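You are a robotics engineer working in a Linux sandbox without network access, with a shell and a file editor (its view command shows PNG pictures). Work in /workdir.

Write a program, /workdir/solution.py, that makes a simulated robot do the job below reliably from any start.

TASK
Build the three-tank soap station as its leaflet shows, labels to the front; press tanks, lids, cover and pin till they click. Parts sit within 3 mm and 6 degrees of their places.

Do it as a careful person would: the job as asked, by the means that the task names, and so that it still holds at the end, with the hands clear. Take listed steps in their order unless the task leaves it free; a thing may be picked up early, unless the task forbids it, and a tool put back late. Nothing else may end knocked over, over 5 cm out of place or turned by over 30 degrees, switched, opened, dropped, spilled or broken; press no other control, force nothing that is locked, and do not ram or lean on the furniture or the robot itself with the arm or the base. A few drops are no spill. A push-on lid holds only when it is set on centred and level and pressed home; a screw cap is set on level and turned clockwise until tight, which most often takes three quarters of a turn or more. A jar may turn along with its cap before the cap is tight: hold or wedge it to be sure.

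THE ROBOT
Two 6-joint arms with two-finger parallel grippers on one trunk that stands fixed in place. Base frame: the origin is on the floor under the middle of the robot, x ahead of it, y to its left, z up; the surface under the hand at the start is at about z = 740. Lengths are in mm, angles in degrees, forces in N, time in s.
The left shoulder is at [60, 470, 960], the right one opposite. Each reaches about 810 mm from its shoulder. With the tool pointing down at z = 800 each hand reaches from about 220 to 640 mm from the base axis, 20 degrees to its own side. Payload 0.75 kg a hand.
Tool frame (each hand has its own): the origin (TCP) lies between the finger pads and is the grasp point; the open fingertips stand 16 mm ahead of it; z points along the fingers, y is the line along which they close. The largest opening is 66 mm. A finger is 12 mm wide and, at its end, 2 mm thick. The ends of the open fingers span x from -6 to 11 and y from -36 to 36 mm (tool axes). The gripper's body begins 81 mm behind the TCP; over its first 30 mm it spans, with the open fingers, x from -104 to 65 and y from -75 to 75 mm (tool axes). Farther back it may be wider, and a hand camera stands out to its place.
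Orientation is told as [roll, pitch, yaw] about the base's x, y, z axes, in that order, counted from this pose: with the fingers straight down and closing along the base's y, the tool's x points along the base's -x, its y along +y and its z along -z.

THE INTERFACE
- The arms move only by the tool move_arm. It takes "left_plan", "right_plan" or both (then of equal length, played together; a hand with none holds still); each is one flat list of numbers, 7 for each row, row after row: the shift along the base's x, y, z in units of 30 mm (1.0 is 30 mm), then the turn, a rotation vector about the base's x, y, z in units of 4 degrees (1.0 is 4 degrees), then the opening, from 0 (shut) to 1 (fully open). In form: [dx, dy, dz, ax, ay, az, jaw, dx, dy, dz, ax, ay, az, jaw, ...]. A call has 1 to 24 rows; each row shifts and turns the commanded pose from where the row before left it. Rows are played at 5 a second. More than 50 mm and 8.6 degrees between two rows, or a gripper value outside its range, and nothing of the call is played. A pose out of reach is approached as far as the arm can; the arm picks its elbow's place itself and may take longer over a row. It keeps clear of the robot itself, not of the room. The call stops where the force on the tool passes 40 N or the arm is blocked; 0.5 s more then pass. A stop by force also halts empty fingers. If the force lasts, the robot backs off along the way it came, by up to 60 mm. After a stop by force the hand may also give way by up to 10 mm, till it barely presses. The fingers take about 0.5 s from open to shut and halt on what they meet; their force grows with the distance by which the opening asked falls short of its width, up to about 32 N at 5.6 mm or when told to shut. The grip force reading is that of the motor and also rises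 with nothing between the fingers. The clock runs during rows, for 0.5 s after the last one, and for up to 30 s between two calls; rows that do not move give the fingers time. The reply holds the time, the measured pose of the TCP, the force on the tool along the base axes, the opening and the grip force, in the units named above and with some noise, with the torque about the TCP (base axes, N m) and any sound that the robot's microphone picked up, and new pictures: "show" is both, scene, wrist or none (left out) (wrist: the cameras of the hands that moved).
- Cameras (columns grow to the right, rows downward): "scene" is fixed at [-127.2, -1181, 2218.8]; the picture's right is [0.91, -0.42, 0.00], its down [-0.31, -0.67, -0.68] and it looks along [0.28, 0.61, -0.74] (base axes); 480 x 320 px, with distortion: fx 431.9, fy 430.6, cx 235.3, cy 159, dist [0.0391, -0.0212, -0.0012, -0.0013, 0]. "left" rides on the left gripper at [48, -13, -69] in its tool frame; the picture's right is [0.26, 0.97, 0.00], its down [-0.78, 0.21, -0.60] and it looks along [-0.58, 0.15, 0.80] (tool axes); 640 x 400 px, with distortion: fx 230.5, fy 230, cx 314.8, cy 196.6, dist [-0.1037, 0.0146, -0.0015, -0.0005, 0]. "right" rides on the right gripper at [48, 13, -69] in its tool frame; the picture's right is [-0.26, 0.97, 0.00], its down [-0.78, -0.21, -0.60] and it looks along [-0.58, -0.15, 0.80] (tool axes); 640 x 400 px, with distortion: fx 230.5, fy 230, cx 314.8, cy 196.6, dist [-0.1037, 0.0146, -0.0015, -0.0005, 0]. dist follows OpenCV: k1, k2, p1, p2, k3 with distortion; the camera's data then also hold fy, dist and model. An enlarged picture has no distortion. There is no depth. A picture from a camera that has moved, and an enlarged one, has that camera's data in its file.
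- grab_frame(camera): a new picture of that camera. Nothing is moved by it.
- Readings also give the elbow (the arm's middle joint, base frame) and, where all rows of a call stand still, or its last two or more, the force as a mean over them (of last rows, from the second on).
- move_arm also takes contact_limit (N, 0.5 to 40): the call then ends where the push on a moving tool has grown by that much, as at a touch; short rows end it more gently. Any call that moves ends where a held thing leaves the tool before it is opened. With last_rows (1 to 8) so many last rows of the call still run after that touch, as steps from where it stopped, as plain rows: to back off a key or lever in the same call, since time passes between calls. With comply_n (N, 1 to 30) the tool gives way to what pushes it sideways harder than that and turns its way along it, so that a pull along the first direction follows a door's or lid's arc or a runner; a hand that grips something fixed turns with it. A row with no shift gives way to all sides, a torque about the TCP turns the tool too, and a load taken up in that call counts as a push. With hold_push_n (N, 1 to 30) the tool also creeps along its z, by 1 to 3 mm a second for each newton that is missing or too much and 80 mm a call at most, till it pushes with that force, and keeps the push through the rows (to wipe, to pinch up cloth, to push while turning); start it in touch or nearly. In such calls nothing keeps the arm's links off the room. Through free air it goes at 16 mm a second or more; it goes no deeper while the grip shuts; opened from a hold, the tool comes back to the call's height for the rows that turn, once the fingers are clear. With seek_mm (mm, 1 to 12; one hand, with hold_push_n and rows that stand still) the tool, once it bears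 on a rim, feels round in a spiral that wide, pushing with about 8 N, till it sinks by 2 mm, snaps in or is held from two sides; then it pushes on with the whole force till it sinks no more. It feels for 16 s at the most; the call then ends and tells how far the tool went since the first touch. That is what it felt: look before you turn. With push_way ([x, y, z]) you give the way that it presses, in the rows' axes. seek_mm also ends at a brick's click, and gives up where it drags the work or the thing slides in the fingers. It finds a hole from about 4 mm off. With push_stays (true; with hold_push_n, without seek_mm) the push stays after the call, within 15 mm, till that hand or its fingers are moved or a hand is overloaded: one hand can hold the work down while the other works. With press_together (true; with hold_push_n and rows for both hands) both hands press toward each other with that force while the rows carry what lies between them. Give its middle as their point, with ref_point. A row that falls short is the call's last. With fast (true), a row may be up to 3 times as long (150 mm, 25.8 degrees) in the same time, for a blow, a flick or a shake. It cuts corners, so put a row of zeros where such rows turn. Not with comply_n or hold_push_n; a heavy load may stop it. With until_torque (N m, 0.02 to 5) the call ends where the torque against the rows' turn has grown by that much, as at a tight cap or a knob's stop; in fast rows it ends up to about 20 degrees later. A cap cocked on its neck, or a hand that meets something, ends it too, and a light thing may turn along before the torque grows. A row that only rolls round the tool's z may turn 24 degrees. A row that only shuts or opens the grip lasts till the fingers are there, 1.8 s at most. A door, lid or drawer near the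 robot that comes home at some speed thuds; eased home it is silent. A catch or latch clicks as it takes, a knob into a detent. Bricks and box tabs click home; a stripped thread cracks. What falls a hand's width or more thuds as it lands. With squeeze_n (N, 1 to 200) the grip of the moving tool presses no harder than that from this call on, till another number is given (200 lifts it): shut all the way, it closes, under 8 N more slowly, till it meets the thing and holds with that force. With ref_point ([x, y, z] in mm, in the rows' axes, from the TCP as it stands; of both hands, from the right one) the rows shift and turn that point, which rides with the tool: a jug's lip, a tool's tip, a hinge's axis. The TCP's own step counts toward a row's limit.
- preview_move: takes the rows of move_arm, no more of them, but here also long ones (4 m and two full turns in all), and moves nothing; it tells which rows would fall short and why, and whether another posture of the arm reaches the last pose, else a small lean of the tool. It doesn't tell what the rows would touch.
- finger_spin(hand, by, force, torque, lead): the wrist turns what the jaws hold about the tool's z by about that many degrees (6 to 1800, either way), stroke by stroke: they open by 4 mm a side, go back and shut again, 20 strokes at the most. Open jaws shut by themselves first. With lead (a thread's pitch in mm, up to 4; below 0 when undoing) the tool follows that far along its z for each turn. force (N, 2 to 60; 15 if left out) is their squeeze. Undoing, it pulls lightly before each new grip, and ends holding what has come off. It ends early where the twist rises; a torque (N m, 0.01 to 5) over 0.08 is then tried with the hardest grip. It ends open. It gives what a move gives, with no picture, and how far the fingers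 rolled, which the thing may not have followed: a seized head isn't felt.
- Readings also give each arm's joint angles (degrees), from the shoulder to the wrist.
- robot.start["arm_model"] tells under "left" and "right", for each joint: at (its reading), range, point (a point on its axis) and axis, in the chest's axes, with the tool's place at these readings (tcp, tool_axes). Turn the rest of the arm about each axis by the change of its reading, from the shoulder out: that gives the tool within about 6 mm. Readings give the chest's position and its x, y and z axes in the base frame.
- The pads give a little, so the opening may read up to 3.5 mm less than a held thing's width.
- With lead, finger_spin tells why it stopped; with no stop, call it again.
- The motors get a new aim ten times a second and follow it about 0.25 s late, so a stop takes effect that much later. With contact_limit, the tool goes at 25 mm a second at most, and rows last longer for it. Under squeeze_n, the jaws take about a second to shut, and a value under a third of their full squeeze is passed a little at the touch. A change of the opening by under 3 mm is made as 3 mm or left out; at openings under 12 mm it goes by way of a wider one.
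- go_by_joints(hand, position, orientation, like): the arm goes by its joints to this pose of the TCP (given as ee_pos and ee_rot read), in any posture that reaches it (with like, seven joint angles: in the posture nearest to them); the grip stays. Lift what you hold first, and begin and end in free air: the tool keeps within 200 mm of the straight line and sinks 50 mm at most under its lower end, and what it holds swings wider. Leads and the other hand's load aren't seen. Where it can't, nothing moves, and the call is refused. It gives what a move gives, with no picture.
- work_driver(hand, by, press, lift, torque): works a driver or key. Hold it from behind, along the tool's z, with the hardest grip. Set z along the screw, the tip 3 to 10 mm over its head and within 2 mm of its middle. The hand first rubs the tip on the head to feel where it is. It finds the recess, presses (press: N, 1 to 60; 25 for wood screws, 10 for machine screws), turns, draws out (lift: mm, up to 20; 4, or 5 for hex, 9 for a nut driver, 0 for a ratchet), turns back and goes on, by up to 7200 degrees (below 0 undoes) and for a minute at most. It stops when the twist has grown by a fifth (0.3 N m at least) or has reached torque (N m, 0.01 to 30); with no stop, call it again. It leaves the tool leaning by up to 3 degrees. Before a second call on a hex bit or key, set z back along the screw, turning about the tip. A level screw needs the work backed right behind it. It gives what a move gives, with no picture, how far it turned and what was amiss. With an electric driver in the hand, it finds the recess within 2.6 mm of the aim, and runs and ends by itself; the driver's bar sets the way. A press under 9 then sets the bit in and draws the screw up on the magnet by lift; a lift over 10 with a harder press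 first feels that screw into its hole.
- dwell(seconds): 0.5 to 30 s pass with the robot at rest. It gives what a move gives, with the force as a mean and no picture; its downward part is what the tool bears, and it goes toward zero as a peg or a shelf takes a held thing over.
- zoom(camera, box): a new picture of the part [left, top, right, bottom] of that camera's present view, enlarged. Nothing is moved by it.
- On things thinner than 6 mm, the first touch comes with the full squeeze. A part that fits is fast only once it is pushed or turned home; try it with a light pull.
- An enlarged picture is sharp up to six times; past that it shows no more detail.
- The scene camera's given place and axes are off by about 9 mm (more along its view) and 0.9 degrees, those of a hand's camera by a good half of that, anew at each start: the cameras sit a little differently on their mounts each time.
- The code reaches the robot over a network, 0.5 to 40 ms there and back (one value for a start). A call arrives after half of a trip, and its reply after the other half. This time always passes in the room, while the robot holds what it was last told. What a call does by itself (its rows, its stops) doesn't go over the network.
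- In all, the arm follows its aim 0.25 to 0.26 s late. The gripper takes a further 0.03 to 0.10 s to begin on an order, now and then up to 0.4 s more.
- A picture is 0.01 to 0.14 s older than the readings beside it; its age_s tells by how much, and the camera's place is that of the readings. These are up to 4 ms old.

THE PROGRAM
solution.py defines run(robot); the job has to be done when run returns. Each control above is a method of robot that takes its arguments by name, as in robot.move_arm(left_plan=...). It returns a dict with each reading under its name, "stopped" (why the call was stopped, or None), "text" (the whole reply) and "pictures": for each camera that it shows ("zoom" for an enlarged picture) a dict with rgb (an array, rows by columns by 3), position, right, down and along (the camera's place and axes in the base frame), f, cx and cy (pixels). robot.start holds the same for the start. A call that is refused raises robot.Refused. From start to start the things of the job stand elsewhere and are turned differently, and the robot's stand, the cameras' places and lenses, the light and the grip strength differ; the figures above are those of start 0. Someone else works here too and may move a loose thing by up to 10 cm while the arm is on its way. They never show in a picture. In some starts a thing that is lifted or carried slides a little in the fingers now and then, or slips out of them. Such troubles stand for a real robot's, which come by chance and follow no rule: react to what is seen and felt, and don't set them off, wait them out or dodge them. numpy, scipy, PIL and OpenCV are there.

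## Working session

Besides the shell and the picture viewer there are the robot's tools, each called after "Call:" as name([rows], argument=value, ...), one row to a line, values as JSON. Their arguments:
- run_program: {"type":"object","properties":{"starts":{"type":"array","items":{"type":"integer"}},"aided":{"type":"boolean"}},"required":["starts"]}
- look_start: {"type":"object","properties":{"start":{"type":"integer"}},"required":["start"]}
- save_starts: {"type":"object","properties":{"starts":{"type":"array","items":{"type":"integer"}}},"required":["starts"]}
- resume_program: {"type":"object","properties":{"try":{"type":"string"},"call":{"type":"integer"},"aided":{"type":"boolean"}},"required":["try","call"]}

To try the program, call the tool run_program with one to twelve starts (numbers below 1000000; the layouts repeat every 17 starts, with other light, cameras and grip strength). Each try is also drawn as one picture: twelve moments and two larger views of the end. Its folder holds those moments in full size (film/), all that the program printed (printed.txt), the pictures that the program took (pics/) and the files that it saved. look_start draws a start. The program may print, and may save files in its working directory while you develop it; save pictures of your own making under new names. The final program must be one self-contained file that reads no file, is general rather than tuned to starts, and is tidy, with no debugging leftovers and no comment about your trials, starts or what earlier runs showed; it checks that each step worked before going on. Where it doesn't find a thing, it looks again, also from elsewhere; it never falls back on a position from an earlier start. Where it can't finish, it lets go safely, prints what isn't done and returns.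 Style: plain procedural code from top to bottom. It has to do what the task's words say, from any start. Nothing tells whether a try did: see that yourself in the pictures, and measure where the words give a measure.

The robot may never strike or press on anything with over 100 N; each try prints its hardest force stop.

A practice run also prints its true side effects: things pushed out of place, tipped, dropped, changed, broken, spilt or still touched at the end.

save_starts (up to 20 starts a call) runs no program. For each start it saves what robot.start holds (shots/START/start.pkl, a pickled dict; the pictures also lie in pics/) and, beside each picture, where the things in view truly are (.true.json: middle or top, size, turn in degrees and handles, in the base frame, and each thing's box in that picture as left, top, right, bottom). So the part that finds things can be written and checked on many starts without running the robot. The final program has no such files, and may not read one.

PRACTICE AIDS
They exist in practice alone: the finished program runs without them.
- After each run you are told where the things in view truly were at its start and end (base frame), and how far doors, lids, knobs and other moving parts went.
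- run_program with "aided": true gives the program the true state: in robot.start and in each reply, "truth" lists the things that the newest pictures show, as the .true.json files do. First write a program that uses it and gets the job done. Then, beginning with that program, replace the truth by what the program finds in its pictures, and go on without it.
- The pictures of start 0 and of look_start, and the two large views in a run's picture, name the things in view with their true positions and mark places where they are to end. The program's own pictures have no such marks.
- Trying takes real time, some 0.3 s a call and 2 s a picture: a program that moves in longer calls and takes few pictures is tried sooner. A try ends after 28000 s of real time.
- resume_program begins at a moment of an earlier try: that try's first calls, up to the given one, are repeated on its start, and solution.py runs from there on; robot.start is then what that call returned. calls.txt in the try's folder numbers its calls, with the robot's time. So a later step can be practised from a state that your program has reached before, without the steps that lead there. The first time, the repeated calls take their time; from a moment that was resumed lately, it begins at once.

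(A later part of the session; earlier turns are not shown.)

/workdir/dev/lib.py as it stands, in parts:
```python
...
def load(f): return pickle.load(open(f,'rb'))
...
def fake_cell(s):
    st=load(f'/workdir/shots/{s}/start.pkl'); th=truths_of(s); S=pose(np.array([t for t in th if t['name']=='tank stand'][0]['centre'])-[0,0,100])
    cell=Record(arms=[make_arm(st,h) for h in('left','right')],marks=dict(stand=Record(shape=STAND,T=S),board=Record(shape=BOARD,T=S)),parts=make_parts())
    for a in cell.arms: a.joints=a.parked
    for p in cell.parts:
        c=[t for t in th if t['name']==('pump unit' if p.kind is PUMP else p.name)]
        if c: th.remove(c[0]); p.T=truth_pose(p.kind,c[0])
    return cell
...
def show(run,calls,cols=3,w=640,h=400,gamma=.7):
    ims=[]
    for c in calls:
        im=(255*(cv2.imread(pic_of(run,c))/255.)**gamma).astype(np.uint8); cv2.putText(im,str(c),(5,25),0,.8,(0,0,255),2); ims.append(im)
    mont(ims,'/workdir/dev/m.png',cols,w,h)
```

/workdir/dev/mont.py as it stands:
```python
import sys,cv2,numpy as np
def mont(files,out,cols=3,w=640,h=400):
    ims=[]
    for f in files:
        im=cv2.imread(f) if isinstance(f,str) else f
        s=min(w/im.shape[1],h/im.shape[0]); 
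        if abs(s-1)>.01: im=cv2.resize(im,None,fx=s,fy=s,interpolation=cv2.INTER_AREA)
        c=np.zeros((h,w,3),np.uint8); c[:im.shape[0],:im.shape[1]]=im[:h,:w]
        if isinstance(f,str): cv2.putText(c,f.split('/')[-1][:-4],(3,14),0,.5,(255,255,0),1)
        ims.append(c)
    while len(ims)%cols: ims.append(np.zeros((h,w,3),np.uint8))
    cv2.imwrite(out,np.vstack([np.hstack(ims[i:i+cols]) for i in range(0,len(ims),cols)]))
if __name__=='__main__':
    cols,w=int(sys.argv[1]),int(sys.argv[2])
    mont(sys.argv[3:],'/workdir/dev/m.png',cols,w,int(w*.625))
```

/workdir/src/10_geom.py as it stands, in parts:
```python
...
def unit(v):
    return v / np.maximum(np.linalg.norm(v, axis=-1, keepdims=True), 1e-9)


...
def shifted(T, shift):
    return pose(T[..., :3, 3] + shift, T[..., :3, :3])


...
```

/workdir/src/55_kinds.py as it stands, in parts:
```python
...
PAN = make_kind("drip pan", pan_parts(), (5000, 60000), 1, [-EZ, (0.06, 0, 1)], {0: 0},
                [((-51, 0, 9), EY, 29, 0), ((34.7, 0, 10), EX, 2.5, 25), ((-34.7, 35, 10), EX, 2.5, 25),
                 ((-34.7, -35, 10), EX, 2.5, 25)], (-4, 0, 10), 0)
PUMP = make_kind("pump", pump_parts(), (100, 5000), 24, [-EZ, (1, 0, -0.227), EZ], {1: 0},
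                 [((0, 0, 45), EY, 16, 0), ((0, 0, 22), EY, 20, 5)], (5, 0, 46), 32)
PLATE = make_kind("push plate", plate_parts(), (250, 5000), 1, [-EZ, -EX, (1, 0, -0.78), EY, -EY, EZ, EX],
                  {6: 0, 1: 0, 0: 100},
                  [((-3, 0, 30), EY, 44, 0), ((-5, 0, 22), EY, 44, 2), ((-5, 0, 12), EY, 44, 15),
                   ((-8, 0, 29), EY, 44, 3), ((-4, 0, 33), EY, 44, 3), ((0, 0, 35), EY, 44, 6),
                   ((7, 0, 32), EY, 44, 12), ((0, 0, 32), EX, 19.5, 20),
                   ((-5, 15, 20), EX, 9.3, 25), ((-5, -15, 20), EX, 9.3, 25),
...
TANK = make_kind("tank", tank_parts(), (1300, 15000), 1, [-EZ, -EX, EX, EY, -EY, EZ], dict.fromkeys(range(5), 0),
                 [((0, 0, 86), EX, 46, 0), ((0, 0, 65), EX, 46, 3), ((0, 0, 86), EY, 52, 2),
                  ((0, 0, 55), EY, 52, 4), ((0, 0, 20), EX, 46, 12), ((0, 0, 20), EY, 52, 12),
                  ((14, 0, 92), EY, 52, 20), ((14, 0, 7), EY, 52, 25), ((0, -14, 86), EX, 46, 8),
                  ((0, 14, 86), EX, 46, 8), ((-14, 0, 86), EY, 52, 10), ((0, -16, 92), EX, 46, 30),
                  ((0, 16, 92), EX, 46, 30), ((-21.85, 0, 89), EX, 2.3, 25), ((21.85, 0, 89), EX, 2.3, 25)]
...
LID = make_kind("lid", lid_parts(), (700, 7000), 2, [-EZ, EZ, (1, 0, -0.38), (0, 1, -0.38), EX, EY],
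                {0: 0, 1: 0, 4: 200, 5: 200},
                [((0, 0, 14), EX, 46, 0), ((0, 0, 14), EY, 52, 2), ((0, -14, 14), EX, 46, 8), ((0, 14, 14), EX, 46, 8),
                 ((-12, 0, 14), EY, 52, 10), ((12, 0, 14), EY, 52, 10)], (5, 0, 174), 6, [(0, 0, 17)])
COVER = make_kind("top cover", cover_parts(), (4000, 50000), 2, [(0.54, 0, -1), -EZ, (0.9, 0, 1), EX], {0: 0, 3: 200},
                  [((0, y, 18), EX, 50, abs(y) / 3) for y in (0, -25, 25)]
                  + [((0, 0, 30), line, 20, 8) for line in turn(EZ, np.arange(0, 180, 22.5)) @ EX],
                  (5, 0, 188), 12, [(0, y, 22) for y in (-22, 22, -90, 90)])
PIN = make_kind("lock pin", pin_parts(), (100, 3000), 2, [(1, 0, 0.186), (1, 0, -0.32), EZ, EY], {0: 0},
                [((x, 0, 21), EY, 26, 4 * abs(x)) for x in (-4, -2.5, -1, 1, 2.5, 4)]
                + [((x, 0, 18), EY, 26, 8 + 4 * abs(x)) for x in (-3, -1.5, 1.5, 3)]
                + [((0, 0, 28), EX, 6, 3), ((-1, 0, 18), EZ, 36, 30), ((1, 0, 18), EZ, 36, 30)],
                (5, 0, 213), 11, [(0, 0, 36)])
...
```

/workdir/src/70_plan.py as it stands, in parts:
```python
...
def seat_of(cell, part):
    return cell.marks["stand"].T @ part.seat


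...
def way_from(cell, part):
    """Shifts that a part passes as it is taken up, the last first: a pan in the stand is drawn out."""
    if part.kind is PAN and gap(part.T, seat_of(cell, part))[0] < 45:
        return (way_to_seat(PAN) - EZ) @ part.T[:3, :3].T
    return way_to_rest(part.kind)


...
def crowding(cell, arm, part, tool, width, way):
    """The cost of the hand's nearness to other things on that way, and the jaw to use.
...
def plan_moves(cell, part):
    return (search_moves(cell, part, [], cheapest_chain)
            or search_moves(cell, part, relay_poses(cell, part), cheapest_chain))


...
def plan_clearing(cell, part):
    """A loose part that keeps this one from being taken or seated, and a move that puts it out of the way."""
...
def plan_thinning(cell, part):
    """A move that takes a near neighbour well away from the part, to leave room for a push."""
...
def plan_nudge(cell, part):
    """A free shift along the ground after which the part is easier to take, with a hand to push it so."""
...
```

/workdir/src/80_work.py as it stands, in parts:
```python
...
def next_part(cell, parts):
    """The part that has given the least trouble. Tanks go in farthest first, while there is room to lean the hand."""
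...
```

View /workdir/dev/m.png

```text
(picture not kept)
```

Call:
run_program(starts=[48,49,50,51,52])

```text
start 48: the program ran to its end; ended at 1635 s after 1048 calls; force stops 0; side effects: none; picture: runs/036_start48/film.png
truly, at the start (base frame, mm): drip pan middle [559.0, 240.0, 758.0], turned -90.0 degrees; pump unit middle [384.0, 281.0, 776.0], turned -169.0 degrees; green push plate middle [445.0, 99.0, 770.0], turned 112.0 degrees; pump unit middle [345.0, 230.0, 778.0], turned -90.0 degrees; orange push plate middle [433.0, 310.0, 772.0], turned -90.0 degrees; pump unit middle [408.0, 172.0, 776.0], turned -47.0 degrees; blue push plate middle [433.0, 230.0, 772.0], turned -90.0 degrees; soap tank middle [598.0, -463.0, 773.0], turned 71.0 degrees; soap lid middle [475.0, -330.0, 758.0], turned -90.0 degrees; lotion tank middle [590.0, -240.0, 799.0], turned -90.0 degrees; lotion lid middle [484.0, -415.0, 758.0], turned -33.0 degrees; gel tank middle [590.0, -330.0, 799.0], turned -90.0 degrees; gel lid middle [403.0, -116.0, 758.0], turned 80.0 degrees; top cover middle [365.0, -330.0, 772.0], turned -90.0 degrees; lock pin middle [357.0, 61.0, 756.0], turned 68.0 degrees; tank stand middle [495.0, -50.0, 850.0], turned -90.0 degrees
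truly, at the end (base frame, mm): drip pan middle [480.0, -50.0, 768.0], turned -90.0 degrees; green push plate middle [463.0, 9.0, 818.0], turned -90.0 degrees; orange push plate middle [464.0, -51.0, 818.0], turned -90.0 degrees; blue push plate middle [464.0, -110.0, 818.0], turned -90.0 degrees; soap tank middle [501.0, 10.0, 881.0], turned -91.0 degrees; soap lid middle [501.0, 10.0, 933.0], turned -90.0 degrees; lotion tank middle [501.0, -50.0, 881.0], turned -90.0 degrees; lotion lid middle [501.0, -50.0, 933.0], turned -90.0 degrees; gel tank middle [501.0, -110.0, 881.0], turned -90.0 degrees; gel lid middle [501.0, -110.0, 933.0], turned 90.0 degrees; top cover middle [501.0, -50.0, 956.0], turned 90.0 degrees; lock pin middle [501.0, -50.0, 981.0], turned 90.0 degrees
The soap station is built.

start 49: the program ran to its end; ended at 1612 s after 1080 calls; force stops 1, the hardest at 41 N; side effects: none; picture: runs/036_start49/film.png
truly, at the start (base frame, mm): drip pan middle [609.0, 190.0, 758.0], turned -90.0 degrees; pump unit middle [444.0, 225.0, 763.0], turned -40.0 degrees; green push plate middle [453.0, -21.0, 768.0], turned 105.0 degrees; pump unit middle [395.0, 180.0, 778.0], turned -90.0 degrees; orange push plate middle [483.0, 260.0, 772.0], turned -90.0 degrees; pump unit middle [395.0, 105.0, 778.0], turned -90.0 degrees; blue push plate middle [414.0, 339.0, 763.0], turned 122.0 degrees; soap tank middle [640.0, -470.0, 799.0], turned -90.0 degrees; soap lid middle [525.0, -380.0, 758.0], turned -90.0 degrees; lotion tank middle [640.0, -290.0, 799.0], turned -90.0 degrees; lotion lid middle [568.0, -458.0, 758.0], turned -168.0 degrees; gel tank middle [640.0, -380.0, 799.0], turned -90.0 degrees; gel lid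 middle [480.0, -247.0, 758.0], turned -2.0 degrees; top cover middle [415.0, -380.0, 772.0], turned -90.0 degrees; lock pin middle [410.0, -137.0, 756.0], turned 129.0 degrees; tank stand middle [545.0, -100.0, 850.0], turned -90.0 degrees
truly, at the end (base frame, mm): drip pan middle [529.0, -99.0, 768.0], turned -90.0 degrees; pump unit middle [550.0, -40.0, 822.0], turned -20.0 degrees; green push plate middle [513.0, -41.0, 818.0], turned -90.0 degrees; orange push plate middle [513.0, -100.0, 818.0], turned -90.0 degrees; blue push plate middle [513.0, -159.0, 818.0], turned -90.0 degrees; soap tank middle [550.0, -40.0, 881.0], turned -90.0 degrees; soap lid middle [550.0, -40.0, 933.0], turned -90.0 degrees; lotion tank middle [550.0, -100.0, 881.0], turned -90.0 degrees; lotion lid middle [550.0, -100.0, 933.0], turned -90.0 degrees; gel tank middle [550.0, -160.0, 881.0], turned -90.0 degrees; gel lid middle [550.0, -160.0, 933.0], turned 90.0 degrees; top cover middle [550.0, -100.0, 956.0], turned -90.0 degrees; lock pin middle [550.0, -100.0, 981.0], turned 90.0 degrees
the right arm stopped: stopped in row 2 (right hand): the force on the tool passed its limit at 41 N (the readings are from after the stop); the commanded pose is now the measured one
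The soap station is built.

start 50: the program ran to its end; ended at 1905 s after 1176 calls; force stops 1, the hardest at 42 N; side effects: none; picture: runs/036_start50/film.png
truly, at the start (base frame, mm): drip pan middle [559.0, 240.0, 758.0], turned -90.0 degrees; pump unit middle [382.0, 295.0, 776.0], turned 163.0 degrees; green push plate middle [437.0, 108.0, 771.0], turned 89.0 degrees; pump unit middle [345.0, 230.0, 778.0], turned -90.0 degrees; orange push plate middle [433.0, 310.0, 772.0], turned -90.0 degrees; pump unit middle [382.0, 362.0, 776.0], turned 16.0 degrees; blue push plate middle [678.0, 178.0, 750.0], turned -80.0 degrees; soap tank middle [590.0, -420.0, 799.0], turned -90.0 degrees; soap lid middle [475.0, -330.0, 758.0], turned -90.0 degrees; lotion tank middle [590.0, -240.0, 799.0], turned -90.0 degrees; lotion lid middle [485.0, -425.0, 758.0], turned -70.0 degrees; gel tank middle [590.0, -330.0, 799.0], turned -90.0 degrees; gel lid middle [516.0, -232.0, 758.0], turned 8.0 degrees; top cover middle [365.0, -330.0, 772.0], turned -90.0 degrees; lock pin middle [292.0, -241.0, 746.0], turned 178.0 degrees; tank stand middle [495.0, -50.0, 850.0], turned -90.0 degrees
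truly, at the end (base frame, mm): drip pan middle [480.0, -51.0, 768.0], turned -90.0 degrees; pump unit middle [501.0, -111.0, 822.0], turned -54.0 degrees; green push plate middle [464.0, 9.0, 818.0], turned -90.0 degrees; orange push plate middle [464.0, -51.0, 818.0], turned -90.0 degrees; blue push plate middle [464.0, -111.0, 818.0], turned -90.0 degrees; soap tank middle [501.0, 9.0, 881.0], turned -90.0 degrees; soap lid middle [501.0, 9.0, 933.0], turned -90.0 degrees; lotion tank middle [501.0, -51.0, 881.0], turned -90.0 degrees; lotion lid middle [501.0, -51.0, 933.0], turned 90.0 degrees; gel tank middle [501.0, -111.0, 881.0], turned -90.0 degrees; gel lid middle [501.0, -111.0, 933.0], turned -90.0 degrees; top cover middle [501.0, -51.0, 956.0], turned 90.0 degrees; lock pin middle [296.0, -240.0, 746.0], turned -180.0 degrees
the orange push plate does not find its hole
the gel tank has been knocked
the stand is not seen where it was
the right arm stopped: stopped in row 2 (right hand): the force on the tool passed its limit at 42 N (the readings are from after the stop); the commanded pose is now the measured one
the fingers missed the lock pin
the fingers missed the lock pin
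the fingers missed the lock pin
the fingers missed the lock pin
no grip takes the lock pin to its seat
no grip takes the lock pin to its seat
no grip takes the lock pin to its seat
no grip takes the lock pin to its seat
the lock pin could not be fitted
Not fitted: lock pin

start 51: the program ran to its end; ended at 1437 s after 978 calls; force stops 0; side effects: none; picture: runs/036_start51/film.png
truly, at the start (base frame, mm): drip pan middle [532.0, 196.0, 758.0], turned -83.0 degrees; pump unit middle [295.0, 305.0, 778.0], turned -90.0 degrees; green push plate middle [383.0, 103.0, 771.0], turned 71.0 degrees; pump unit middle [343.0, 286.0, 776.0], turned -89.0 degrees; orange push plate middle [383.0, 310.0, 772.0], turned -90.0 degrees; pump unit middle [329.0, 155.0, 776.0], turned -94.0 degrees; blue push plate middle [418.0, 220.0, 768.0], turned 157.0 degrees; soap tank middle [530.0, -469.0, 774.0], turned 152.0 degrees; soap lid middle [425.0, -330.0, 758.0], turned -90.0 degrees; lotion tank middle [540.0, -240.0, 799.0], turned -90.0 degrees; lotion lid middle [408.0, -415.0, 758.0], turned 35.0 degrees; gel tank middle [540.0, -330.0, 799.0], turned -90.0 degrees; gel lid middle [340.0, -178.0, 758.0], turned 74.0 degrees; top cover middle [315.0, -330.0, 772.0], turned -90.0 degrees; lock pin middle [399.0, -226.0, 756.0], turned 41.0 degrees; tank stand middle [445.0, -50.0, 850.0], turned -90.0 degrees
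truly, at the end (base frame, mm): drip pan middle [430.0, -51.0, 768.0], turned -90.0 degrees; green push plate middle [414.0, 11.0, 818.0], turned -90.0 degrees; orange push plate middle [414.0, -50.0, 818.0], turned -90.0 degrees; blue push plate middle [414.0, -109.0, 818.0], turned -90.0 degrees; soap tank middle [451.0, 11.0, 881.0], turned -90.0 degrees; soap lid middle [451.0, 11.0, 933.0], turned -90.0 degrees; lotion tank middle [451.0, -49.0, 881.0], turned -90.0 degrees; lotion lid middle [451.0, -49.0, 933.0], turned -90.0 degrees; gel tank middle [451.0, -109.0, 881.0], turned -90.0 degrees; gel lid middle [451.0, -109.0, 933.0], turned 90.0 degrees; top cover middle [451.0, -49.0, 956.0], turned 90.0 degrees; lock pin middle [452.0, -49.0, 982.0], turned 89.0 degrees
The soap station is built.

start 52: the program ran to its end; ended at 1368 s after 940 calls; force stops 0; side effects: none; picture: runs/036_start52/film.png
truly, at the start (base frame, mm): drip pan middle [559.0, 240.0, 758.0], turned -90.0 degrees; pump unit middle [401.0, 326.0, 776.0], turned -14.0 degrees; green push plate middle [416.0, 68.0, 768.0], turned -16.0 degrees; pump unit middle [345.0, 230.0, 778.0], turned -90.0 degrees; orange push plate middle [469.0, 291.0, 768.0], turned 148.0 degrees; pump unit middle [380.0, 143.0, 776.0], turned 62.0 degrees; blue push plate middle [461.0, 204.0, 768.0], turned 77.0 degrees; soap tank middle [590.0, -420.0, 799.0], turned -90.0 degrees; soap lid middle [475.0, -330.0, 758.0], turned -90.0 degrees; lotion tank middle [590.0, -240.0, 799.0], turned -90.0 degrees; lotion lid middle [475.0, -420.0, 758.0], turned -90.0 degrees; gel tank middle [590.0, -330.0, 799.0], turned -90.0 degrees; gel lid middle [519.0, -224.0, 758.0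], turned 39.0 degrees; top cover middle [365.0, -330.0, 772.0], turned -90.0 degrees; lock pin middle [296.0, -366.0, 748.0], turned 30.0 degrees; tank stand middle [495.0, -50.0, 850.0], turned -90.0 degrees
truly, at the end (base frame, mm): drip pan middle [480.0, -51.0, 768.0], turned -90.0 degrees; green push plate middle [464.0, 10.0, 818.0], turned -90.0 degrees; orange push plate middle [464.0, -50.0, 818.0], turned -90.0 degrees; blue push plate middle [464.0, -110.0, 818.0], turned -90.0 degrees; soap tank middle [501.0, 10.0, 881.0], turned -90.0 degrees; soap lid middle [501.0, 10.0, 933.0], turned -90.0 degrees; lotion tank middle [501.0, -50.0, 881.0], turned -90.0 degrees; lotion lid middle [501.0, -50.0, 933.0], turned -90.0 degrees; gel tank middle [501.0, -110.0, 881.0], turned -90.0 degrees; gel lid middle [501.0, -110.0, 933.0], turned 90.0 degrees; top cover middle [501.0, -50.0, 956.0], turned 90.0 degrees; lock pin middle [501.0, -50.0, 981.0], turned 90.0 degrees
The soap station is built.
```

```bash
cd /workdir; cat runs/036_start50/printed.txt; python3 - <<'E'
import glob,os
run='runs/036_start50'
L=[l.split() for l in open(run+'/calls.txt')]
print(' '.join(f"{l[0]}:{l[-1][:1]}" for l in L[930:] if l[-1]!='move_arm'))
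fs=sorted(glob.glob(run+'/pics/*.png'),key=lambda f:int(os.path.basename(f).split('_')[0]))
print(len(fs),[os.path.basename(f) for f in fs[-70:]])
E
```

```text
the orange push plate does not find its hole
the gel tank has been knocked
the stand is not seen where it was
the right arm stopped: stopped in row 2 (right hand): the force on the tool passed its limit at 42 N (the readings are from after the stop); the commanded pose is now the measured one
the fingers missed the lock pin
the fingers missed the lock pin
the fingers missed the lock pin
the fingers missed the lock pin
no grip takes the lock pin to its seat
no grip takes the lock pin to its seat
no grip takes the lock pin to its seat
no grip takes the lock pin to its seat
the lock pin could not be fitted
Not fitted: lock pin
932:z 938:g 950:g 951:z 958:z 961:g 962:z 964:g 965:z 982:g 999:g 1000:z 1004:z 1008:z 1012:g 1013:z 1022:z 1026:g 1027:z 1029:g 1030:z 1053:g 1071:g 1072:z 1075:z 1078:z 1082:g 1083:z 1093:z 1097:z 1101:g 1102:z 1111:z 1115:z 1119:g 1120:z 1129:z 1134:z 1138:g 1139:z 1147:z 1152:z 1157:z 1160:z 1164:z 1167:z 1171:z 1174:z
244 ['862_right.png', '863_zoom.png', '877_right.png', '898_right.png', '899_zoom.png', '902_zoom.png', '906_zoom.png', '911_right.png', '912_zoom.png', '919_zoom.png', '924_right.png', '925_zoom.png', '927_right.png', '928_zoom.png', '944_right.png', '965_right.png', '966_zoom.png', '969_zoom.png', '973_zoom.png', '976_zoom.png', '980_right.png', '981_zoom.png', '989_zoom.png', '995_right.png', '1008_right.png', '1009_zoom.png', '1016_zoom.png', '1019_right.png', '1020_zoom.png', '1022_right.png', '1023_zoom.png', '1040_right.png', '1057_right.png', '1058_zoom.png', '1062_zoom.png', '1067_zoom.png', '1071_right.png', '1072_zoom.png', '1081_zoom.png', '1085_right.png', '1086_zoom.png',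 '1088_right.png', '1089_zoom.png', '1112_right.png', '1130_right.png', '1131_zoom.png', '1135_zoom.png', '1138_zoom.png', '1142_right.png', '1143_zoom.png', '1153_zoom.png', '1157_zoom.png', '1161_right.png', '1162_zoom.png', '1171_zoom.png', '1176_zoom.png', '1180_right.png', '1181_zoom.png', '1190_zoom.png', '1195_zoom.png', '1199_right.png', '1200_zoom.png', '1208_zoom.png', '1214_zoom.png', '1219_zoom.png', '1222_zoom.png', '1226_zoom.png', '1229_zoom.png', '1234_zoom.png', '1237_zoom.png']
```

```bash
cd /workdir; export OMP_NUM_THREADS=1; python3 - <<'E'
exec(open('/workdir/dev/lib.py').read())
show('runs/036_start50',[1075,1078,1082,1083,1093,1097,1101,1102,1119,1120,1138,1139],cols=4,w=480,h=300)
E
```

```text
(no output)
```

View /workdir/dev/m.png

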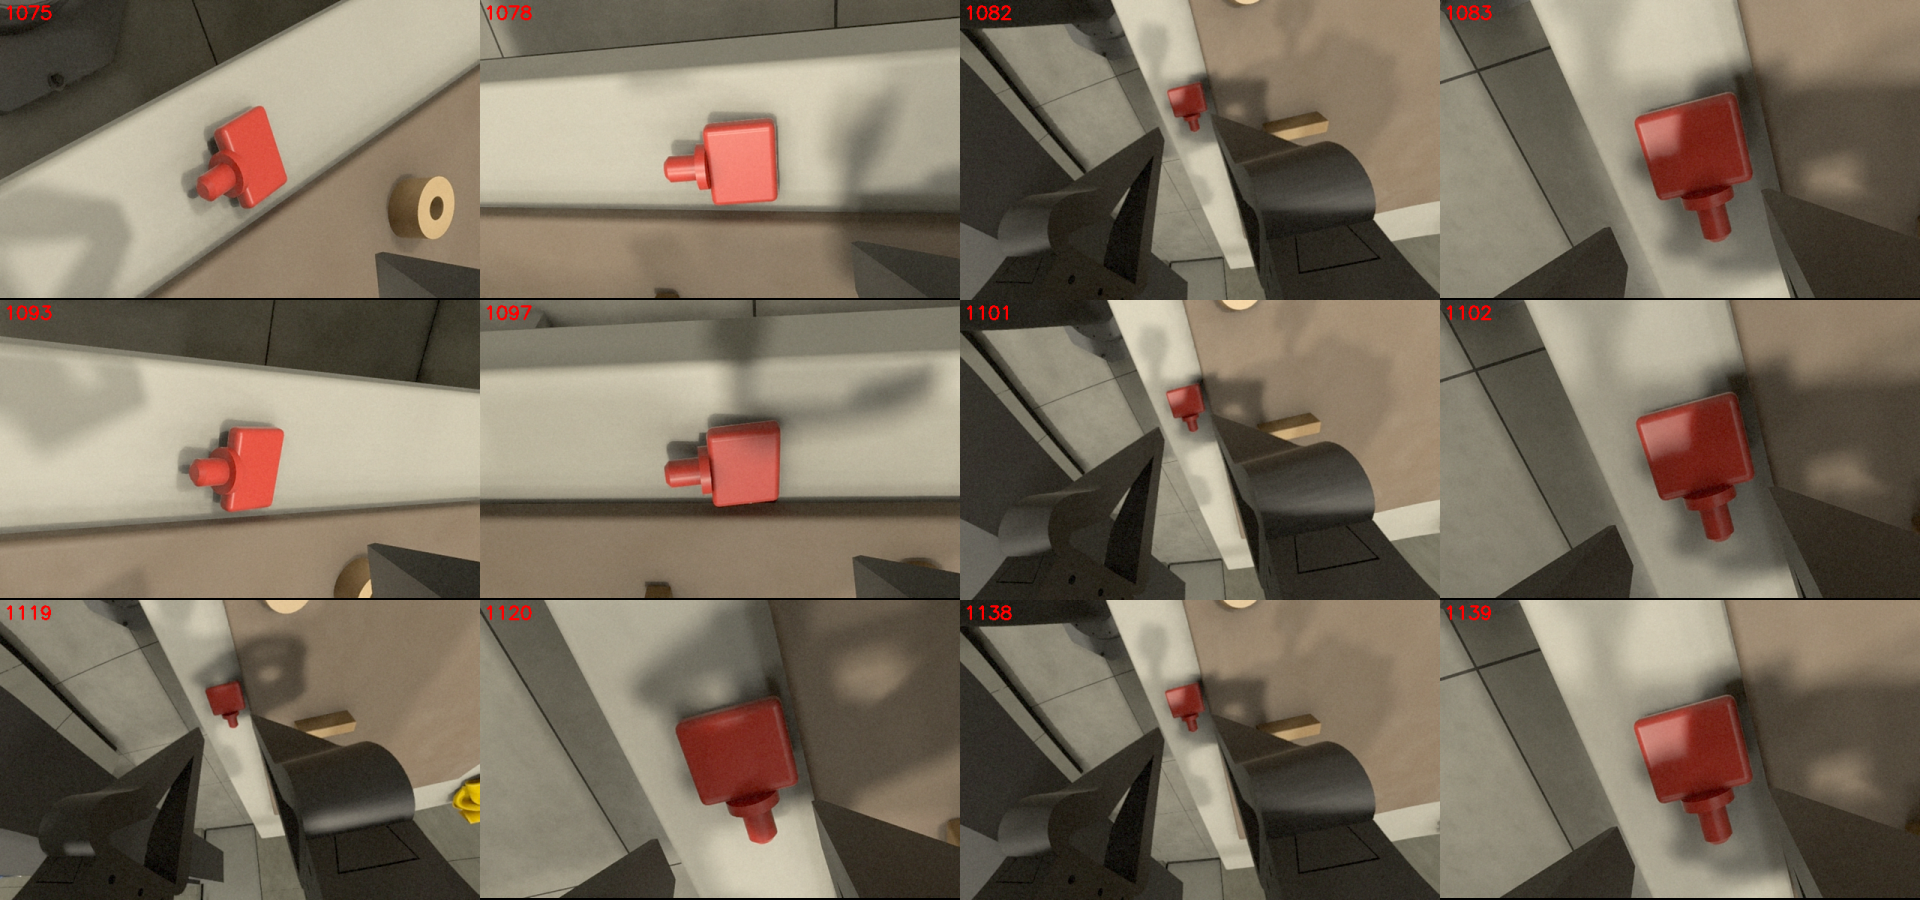

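```bash
cd /workdir; for r in $(ls -d runs/*start16 runs/*start33 2>/dev/null); do echo $r; test -f $r/log.txt && awk '/CHECKPOINT lock pin/{p=1} p' $r/log.txt | grep -v "lag\|drive" | cut -c1-150 | head -32; done; ls runs/033_start33/ck* | tail -4; echo; grep -h "lock pin" runs/03[34]_start*/log.txt | grep "plan\|TROUBLE" | cut -c1-150
```

```text
runs/020_start16
runs/021_start16
runs/024_start16
runs/025_start16
938 CHECKPOINT lock pin
944 inspect lock pin 2 0.46 90 90 -23 99
944 plan lock pin [('right', np.float64(26.0), 80, 0)]
948 stand right 0.0 0 [0. 0. 0. 0. 0. 0.] [0.6 0.6 0.6 0.1 0.1 0.1]
948 board right 0.54 78 [-1.2 -0.1 -0.6 -0.   0.1 -0. ] [0.6 0.6 0.6 0.1 0.1 0.1]
949 take lock pin 0.38 149 [ 0.8 -0.2  0.8 -0.  -0.  -0.8]
949   truth lock pin [-1.8  2.4  0.9] tilt 100.5 100 yaw 0.5 off [ 0.2 -4.1  0. ]
952 at grip [-0.5 -0.3  0.6 -0.1  0.1 -0.2]
953 width 24.8 26.0
954 push 1.0 [-1.  -1.3 -0.8 -0.3  0.3 -0.1] [-0.3 -0.2 -3.9] 24.8
956 load lock pin 0.35 138 [-0.4  0.2  0.3 -0.   0.1 -0. ] 0.43 [-0.4  0.2  0.5  0.3  0.7  0.4] 
956   truth lock pin [-1.4  2.7  0.6] tilt 99.8 100 yaw -0.1 off [ 0.2 -4.1  0. ]
962 stand right 0.45 517 [-0.1  0.9  1.2  0.1 -0.2 -0. ] [0.6 0.8 0.7 0.1 0.1 0.2]
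962 load lock pin 0.34 274 [ 0.1  0.2  0.1 -0.   0.3  0. ] 0.4 [0.3 0.3 0.2 0.  2.3 0.4] 
962   truth lock pin [-0.2  1.1 -0.4] tilt 0.5 0 yaw -0.9 off [-0.2 -3.9  0. ]
967 stand right 0.4 381 [ 0.4 -0.6  0.6 -0.2 -0.1 -0. ] [0.5 0.5 0.5 0.1 0.1 0.1]
967 load lock pin 0.38 274 [ 0.3  0.2 -0.  -0.   0.1  0.1] 0.44 [0.5 0.2 0.  0.3 1.2 0.5] 
967   truth lock pin [ 0.6  0.3 -0.4] tilt 0.3 0 yaw -1.0 off [-0.2 -3.9  0. ]
969 above [ 0.1 -0.2  0.3  0.  -0.2  0. ]
970 push 1.5 [-0.2  0.6 -3.9 -0.4  0.6  0.1] [ 0.6 -0.8  5. ] 24.8
971 push 2.0 [-0.3  0.7 -4.8 -0.4  0.5  0.2] [ 0.4 -2.5  8.3] 24.8
972 push 5 [-0.5  0.4 -1.4  0.2  0.2  0.1] [-1.1  0.7  7.3] 24.8
973 push 10 [-0.7  0.6 -0.4 -0.1  0.1  0.1] [-1.4 -1.8 16.1] 24.8
974 HEARD ['heard: snap'] None
974 push 15 [-0.5  0.8  1.2  0.1 -0.1  0.2] [ 0.6  0.1 15.9] 24.8
983 stand right 0.5 1634 [ 0.4  1.4  0.6  0.1 -0.1 -0.1] [1.2 1.2 0.5 0.1 0.1 0.4]
983 seat lock pin 0.36 248 43 [0.5 0.2 0.2 0.5 0.4 0.2] [-0.3 -0.1  0.2]
983   truth lock pin [-0.7 -0.1  0.1] tilt 0.7 3 yaw -0.5 off [-0.1 -3.   0. ]
983 CHECKPOINT drip pan
987 stand right 0.56 1446 [ 0.4 -0.6 -1.5  0.   0.1  0.1] [0.5 0.5 0.5 0.1 0.1 0.1]
987 seat drip pan 0.44 1143 224 [-0.  -1.5 -1.  -0.5 -0.1 -1. ] [-0.3 -0.1  0.2]
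987   truth drip pan [ 0.  -0.1 -0.8] tilt 0.5 0 yaw -1.7 off [ 0.4 -3.4  0. ]
runs/033_start33
962 CHECKPOINT lock pin
968 inspect lock pin 2 0.46 89 89 -21 100
968 plan lock pin [('right', np.float64(26.0), 80, 0)]
972 stand right 0.0 0 [0. 0. 0. 0. 0. 0.] [0.6 0.6 0.5 0.1 0.1 0.1]
972 board right 0.55 155 [-0.9  0.1 -0.2 -0.   0.  -0.1] [0.6 0.6 0.6 0.1 0.1 0.1]
973 take lock pin 0.38 150 [ 0.9 -0.8  0.8  0.  -0.  -0.1]
973   truth lock pin [-1.9  1.7  0.9] tilt 100.5 100 yaw 0.4 off [ 0.6 -4.2  0. ]
978 at grip [-0.8  0.7  0.2  0.1  0.1  0.2]
979 width 24.9 26.0
980 push 1.0 [-1.5 -1.5 -3.  -0.4  0.5  0.1] [ 0.1  0.9 -2.9] 24.9
982 load lock pin 0.36 131 [-1.1 -0.1 -0.2 -0.   0.1  0.2] 0.39 [-1.6 -0.3  0.6  0.3  1.1  0.5] 
982   truth lock pin [-1.3  1.6  1.2] tilt 99.9 100 yaw -0.6 off [ 0.6 -4.2  0. ]
988 stand right 0.43 522 [ 0.2  0.6  1.6  0.2 -0.3 -0.1] [0.6 0.8 0.7 0.1 0.1 0.2]
988 load lock pin 0.39 262 [-0.7 -0.1 -0.1 -0.   0.5  0.2] 0.39 [-0.7 -0.3  0.6 -0.3  3.3  0.7] 
988   truth lock pin [-1.1 -0.3  0.1] tilt 1.0 1 yaw 0.0 off [ 0.2 -4.1  0. ]
991 stand right 0.4 439 [-0.  -0.2  0.2 -0.  -0.   0.1] [0.5 0.5 0.5 0.1 0.1 0.1]
991 load lock pin 0.42 264 [-0.7 -0.1 -0.3 -0.   0.2  0.2] 0.41 [-0.7 -0.2 -0.   0.1  1.1  0.5] 
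991   truth lock pin [-0.4  0.1 -0.2] tilt 0.4 1 yaw -0.9 off [ 0.2 -4.2  0. ]
994 above [-0.1  0.2  0.2  0.  -0.   0. ]
995 push 1.5 [ 0.7 -0.6 -4.  -0.1  0.5 -0.2] [ 0.7 -2.   6.6] 24.9
996 push 4.0 [ 0.5 -0.5 -1.5 -0.1  0.3 -0.2] [-1.5 -3.5  8.7] 24.9
997 push 2.0 [ 0.4 -0.6 -4.4 -0.4  0.5 -0.1] [-6.2 -8.5  7.9] 24.9
998 push 5 [ 0.5 -0.8 -1.5  0.2  0.5 -0.2] [2.7 3.2 9.6] 24.9
999 push 10 [ 0.5 -0.5 -1.5 -0.2  0.3 -0.1] [ 0.2 -2.  11.9] 24.9
1000 HEARD ['heard: snap'] None
1000 push 15 [ 0.1 -0.5  2.3  0.1 -0.2 -0.1] [-0.7 -0.9 15.7] 24.9
1009 stand right 0.47 1724 [-0.1  0.8  0.1  0.  -0.  -0.2] [1.1 1.2 0.5 0.1 0.1 0.4]
1009 seat lock pin 0.37 248 47 [ 0.4  0.4 -0.6  0.3 -0.1  0.2] [-0.6 -0.1  0.4]
1009   truth lock pin [-0.2  0.1 -0.6] tilt 0.3 0 yaw -0.4 off [ 0.  -3.6  0. ]
1013 stand right 0.52 178 [ 0.2 -0.6 -1.  -0.  -0.   0. ] [0.5 0.5 0.5 0.1 0.1 0.1]
1013 board right 0.74 85 [ 0.2  0.8 -0.3 -0.   0.1  0.1] [0.5 0.6 0.5 0.1 0.1 0.1]
1018 nudged [-2.6  1.   1.3  0.5  0.2  0.2] [-6.1 -8.1  0.8]
runs/033_start33/ck_1025.pkl
runs/033_start33/ck_1028.pkl
runs/033_start33/ck_1032.pkl
runs/033_start33/ck_1039.pkl

1008 plan lock pin [('left', np.float64(26.0), 90, 0)]
968 plan lock pin [('right', np.float64(26.0), 80, 0)]
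954 plan lock pin [('right', np.float64(26.0), 100, 0)]
961 plan lock pin [('right', np.float64(26.0), 140, 0)]
1060 plan lock pin [('right', np.float64(26.0), 130, 0)]
1348 plan lock pin [('left', np.float64(26.0), 161, 101), ('right', np.float64(26.0), 100, 0)]
1377 plan lock pin [('left', np.float64(26.0), 100, 0)]
1021 plan lock pin [('right', np.float64(26.0), 80, 0)]
993 plan lock pin [('right', np.float64(26.0), 100, 0)]
1018 plan lock pin [('right', np.float64(26.0), 80, 0)]
1003 plan lock pin [('right', np.float64(26.0), 80, 0)]
929 plan lock pin [('right', np.float64(26.0), 130, 0)]
1021 plan lock pin [('right', np.float64(26.0), 151, 101), ('right', np.float64(26.0), 80, 0)]
1050 plan lock pin [('right', np.float64(26.0), 90, 0)]
938 plan lock pin [('right', np.float64(26.0), 90, 0)]
1166 plan lock pin [('right', np.float64(26.0), 80, 0)]
```

```bash
cd /workdir; python3 - <<'E'
import json,glob
for s in range(17):
    for d in (f'shots/{s}',f'shots/{s+1003}',f'shots/{s+1020}'):
        fs=glob.glob(d+'/**/*scene.true.json',recursive=True)
        if fs:
            t=json.load(open(fs[0])); t=t if isinstance(t,list) else t.get('things',t)
            st=[x for x in t if x['name']=='tank stand']; p=[x for x in t if x['name']=='lock pin']
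            if st and p: print(s,d,[round(a-b) for a,b in zip(p[0]['centre'],st[0]['centre'])][:2],p[0]['centre'][2],p[0].get('yaw'),p[0].get('tilt')); break
E
ls shots | head -30 | tr '\n' ' '; sed -n 1,25p dev/lib.py; cat dev/t_mc.py
```

```text
0 shots/0 [-46, -176] 756.0 41.0 100
1 shots/1 [-199, -316] 748.0 30.0 81
2 shots/2 [-200, -252] 748.0 33.0 81
3 shots/3 [-105, 115] 756.0 52.0 100
4 shots/4 [-120, -60] 756.0 45.0 100
5 shots/5 [-123, 115] 756.0 -59.0 100
6 shots/6 [-20, -206] 756.0 -50.0 100
7 shots/7 [-82, -169] 756.0 89.0 100
8 shots/8 [1, -162] 756.0 -28.0 100
9 shots/9 [17, -132] 756.0 172.0 100
10 shots/10 [-180, 6] 756.0 -11.0 100
11 shots/11 [-146, 120] 756.0 117.0 100
12 shots/12 [-197, -115] 749.0 112.0 72
13 shots/13 [-99, 180] 756.0 -46.0 100
14 shots/14 [-138, 112] 756.0 68.0 100
15 shots/15 [-135, -37] 756.0 129.0 100
16 shots/16 [-203, -191] 746.0 178.0 100
0 1 10 1000 1001 1002 1003 1004 1005 1006 1007 1008 1009 1010 1011 1012 1013 1014 1015 1016 1017 1018 1019 1020 1021 1022 1023 1024 1025 1026 import glob,pickle,sys,os,json,time
for _f in sorted(glob.glob('/workdir/src/*.py')): exec(compile(open(_f).read(),_f,'exec'),globals())
sys.path.insert(0,'/workdir/dev')
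from mont import mont
np.set_printoptions(precision=2,suppress=True,linewidth=170)
def load(f): return pickle.load(open(f,'rb'))
def draw(view,items,scale=1,others=(),gamma=1):
    im=cv2.resize(view.rgb[:,:,::-1],None,fx=scale,fy=scale,interpolation=cv2.INTER_CUBIC).copy()
    if gamma!=1: im=(255*(im/255.)**gamma).astype(np.uint8)
    for shape,T in items:
        e=visible_edges(shape,T,view,others)
        for p,o in zip(e.pixels,e.outer):
            cv2.circle(im,tuple(np.round(((p+.5)*scale-.5)*16).astype(int)),16,(255,0,255) if o else (255,255,0),-1,cv2.LINE_AA,4)
    return im
def fit_model(fn,P,free,obs,spacing=2,reaches=(12,8,5,4,3),colour=None,prior=None,verbose=True):
    """obs: list of dict(T=pose, views=[...], others=[], prior=6x6, colour); refines P[free] and the poses."""
    P=dict(P); P0=dict(P)
    for o in obs: o.setdefault('T0',o['T'])
    for reach in reaches:
        shape=make_shape(fn(Record(**P)),spacing)
        D=[]
        for k in free:
            Q=dict(P); Q[k]+=.01
            c=(np.vstack([p.points for p in fn(Record(**Q))])-shape.corners)/.01
            s=shape.source; D.append(c[s[:,0].astype(int)]*(1-s[:,2:])+c[s[:,1].astype(int)]*s[:,2:])
exec(open('/workdir/dev/lib.py').read())
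def note(*a): pass
def d(m):
    T=m.end@m.grip; return '%s%d/%d'%(m.arm.hand[0].upper(),m.width,np.arccos(np.clip(-T[2,2],-1,1))/DEG+.5)
def scatter(cell,p,rng):
    for _ in range(200):
        a=rng.uniform(0,360); sh=turn(EZ,a)@EX*rng.uniform(40,100); c=apply(p.T,p.shape.centre)
        T=pose(c+sh)@pose(R=turn(EZ,rng.uniform(-45,45)))@pose(-c)@p.T
        T=shifted(T,EZ*(BOARD_Z-apply(T,p.shape.corners)[:,2].min()))
        if p.kind is PUMP and tilt_of(p.T)<30: return False
        x,y,_=apply(inv(cell.marks['board'].T)@T,p.shape.centre)
        if -184+10<x<133-10 and abs(y)<408 and clearance(apply(shifted(T,3*EZ),p.kind.points)[None],0.,obstacles_of(cell,p))[0]>2.5: p.T=T; return True
def work(cell,kind,out):
    while todo:=[p for p in cell.parts if p.kind is kind and not p.done and p.T is not None]:
        p=next_part(cell,todo); m=plan_moves(cell,p)
        if m is None and p.failures<9:
            p.failures+=1
            if p.failures<2 and kind is not TANK and len(todo)>1: continue
            c=plan_clearing(cell,p); n=None if c else plan_nudge(cell,p)
            if n: p.T=shifted(p.T,n[2]-4*unit(n[2])); out.append('[nudge %s]'%p.name); continue
            if c:=c or (p.blocked and plan_thinning(cell,p)): c[0].T=c[1].end; out.append('[clear %s for %s]'%(c[0].name,p.name)); continue
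            p.blocked+=1; p.failures+=1+3*(p.blocked>2); out.append('[blocked %s]'%p.name); continue
        if m is None: out.append('NONE '+p.name+str(apply(p.T,p.shape.centre).round())); pickle.dump([(q.T,q.done) for q in cell.parts],open('/tmp/mc_%d.pkl'%seed,'wb'))
        elif len(m)>3: out.append(p.name+':'+'>'.join(map(d,m)))
        p.T=seat_of(cell,p); p.done=p.fitted=True
if __name__=='__main__':
  for seed in map(int,sys.argv[1:]):
    s=seed%17; rng=np.random.default_rng(seed); cell=fake_cell(s); out=[]; t0=time.time()
    for a in cell.arms: a.error[:12]=rng.normal(size=12)*np.array(ARM_DOUBT[:12])*.8
    if seed>16:
        for p in cell.parts:
            if p.T is not None and rng.random()<.35: scatter(cell,p,rng)
    for kind in (PAN,PUMP,PLATE,TANK,LID,COVER,PIN): work(cell,kind,out)
    print(seed,s,' '.join(out),'%.0fs'%(time.time()-t0),flush=True)
```

```bash
cd /workdir; export OMP_NUM_THREADS=1 OPENBLAS_NUM_THREADS=1; grep -n "def fake_cell" -A32 dev/lib.py | cut -c1-220; cat > dev/t_graze.py <<'E'
exec(open('/workdir/dev/t_mc.py').read().split("if __name__")[0])
def first_cost(cell,p,m):
    T=p.T@m.twist; return crowding(cell,m.arm,p,T@m.grip,m.width,way_from(cell,p))[0]
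for s in map(int,sys.argv[1:]):
    cell=fake_cell(s); out=[]
    for kind in (PAN,PUMP,PLATE,TANK,LID,COVER,PIN):
        while todo:=[p for p in cell.parts if p.kind is kind and not p.done and p.T is not None]:
            p=next_part(cell,todo); m=plan_moves(cell,p)
            if m is None:
                p.failures+=1
                if p.failures<2 and kind is not TANK and len(todo)>1: continue
                c=plan_clearing(cell,p); n=None if c else plan_nudge(cell,p)
                if n: p.T=shifted(p.T,n[2]-4*unit(n[2])); out.append('[nudge %s]'%p.name); continue
                if c:=c or (p.blocked and plan_thinning(cell,p)): c[0].T=c[1].end; out.append('[clear %s for %s]'%(c[0].name,p.name)); continue
                p.blocked+=1; p.failures+=1+3*(p.blocked>2); out.append('[blocked %s]'%p.name)
                if p.failures<9: continue
            else:
                c=first_cost(cell,p,m[0])
                if c>45 or len(m)>2: out.append('%s:%s(%.0f)'%(p.name,'>'.join(map(d,m)),c))
            p.T=seat_of(cell,p); p.done=p.fitted=True
    print(s,'  '.join(out),flush=True)
E
(python3 dev/t_graze.py 0 1 2 3 4 5 6 7 8 > /tmp/g1 2>&1 & python3 dev/t_graze.py 9 10 11 12 13 14 15 16 > /tmp/g2 2>&1; wait); cat /tmp/g1 /tmp/g2
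```

```text
68:def fake_cell(s):
69-    st=load(f'/workdir/shots/{s}/start.pkl'); th=truths_of(s); S=pose(np.array([t for t in th if t['name']=='tank stand'][0]['centre'])-[0,0,100])
70-    cell=Record(arms=[make_arm(st,h) for h in('left','right')],marks=dict(stand=Record(shape=STAND,T=S),board=Record(shape=BOARD,T=S)),parts=make_parts())
71-    for a in cell.arms: a.joints=a.parked
72-    for p in cell.parts:
73-        c=[t for t in th if t['name']==('pump unit' if p.kind is PUMP else p.name)]
74-        if c: th.remove(c[0]); p.T=truth_pose(p.kind,c[0])
75-    return cell
76-def unpack_views(A,vs):
77-    return [Record(rgb=cv2.imdecode(v.jpg,1),K=v.K,size=v.size,arm=A[v.hand],joints=v.joints,cast=A[v.hand].cast,fingers=finger_blockers(inv(stepped(A[v.hand].camera,A[v.hand].error[12:])),v.width),T=camera_pose(A[v.h
78-def survey_cell(run):
79-    arms,marks,cov,vs=load(run+'/data.pkl')
80-    cell=Record(arms=arms,marks={k:Record(shape=STAND if k=='stand' else BOARD,outline=STAND if k=='stand' else BOARD,T=T) for k,T in marks.items()},cov=cov,parts=make_parts())
81-    return cell,unpack_views({a.hand:a for a in arms},vs)
82-def ck_cell(path):
83-    st=load(path)
84-    cell=Record(arms=[Record(**{'held':None,**a}) for a in st['arms']],marks={k:Record(shape=STAND if k=='stand' else BOARD,outline=STAND if k=='stand' else BOARD,T=T) for k,T in st['marks'].items()},cov=st['cov'],par
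85-    for p,d in zip(cell.parts,st['parts']): vars(p).update(d)
86-    return cell
87-def pic_view(cell,f,hand=None,width=None):
88-    j=json.load(open(f[:-4]+'.json')); j['rgb']=cv2.imread(f)[:,:,::-1].copy()
89-    best=None
90-    for a in cell.arms:
91-        if hand and a.hand!=hand: continue
92-        T=shifted(camera_of(j)@inv(a.camera),-a.shoulder); a.joints=backward(T)
93-        if width is not None: a.width=width
94-        return arm_view(a,j)
95-def ck_views(ck):
96-    """the pictures taken from the posture in which a checkpoint was made"""
97-    cell=ck_cell(ck); out=[]
98-    for a in cell.arms:
99-        q=a.joints.copy(); C=pose(a.shoulder)@forward(q)[0]@a.camera
100-        for f in sorted(glob.glob(os.path.dirname(ck)+'/pics/*.json')):
0 
1 lock pin:R26/100(379)
2 lock pin:R26/100(256)
3 green push plate:L44/50(91)  [blocked lotion tank]  [nudge lotion tank]  lotion tank:R52/50>L52/70>L2/40(15)
4 blue push plate:L44/0>L44/50>R44/20(22)  [nudge green push plate]
5 lotion tank:R52/20>R52/60>R46/30(8)
6 [clear gel lid for drip pan]
7 
8 
9 
10 drip pan:L29/30>L29/20>R29/40(19)
11 [clear gel lid for drip pan]  lotion tank:R52/10>R52/50>R46/30(10)
12 [clear green push plate for drip pan]  drip pan:L29/20>L29/20>R29/10(16)
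13 
14 
15 [clear green push plate for drip pan]
16 lock pin:R26/100(303)
```

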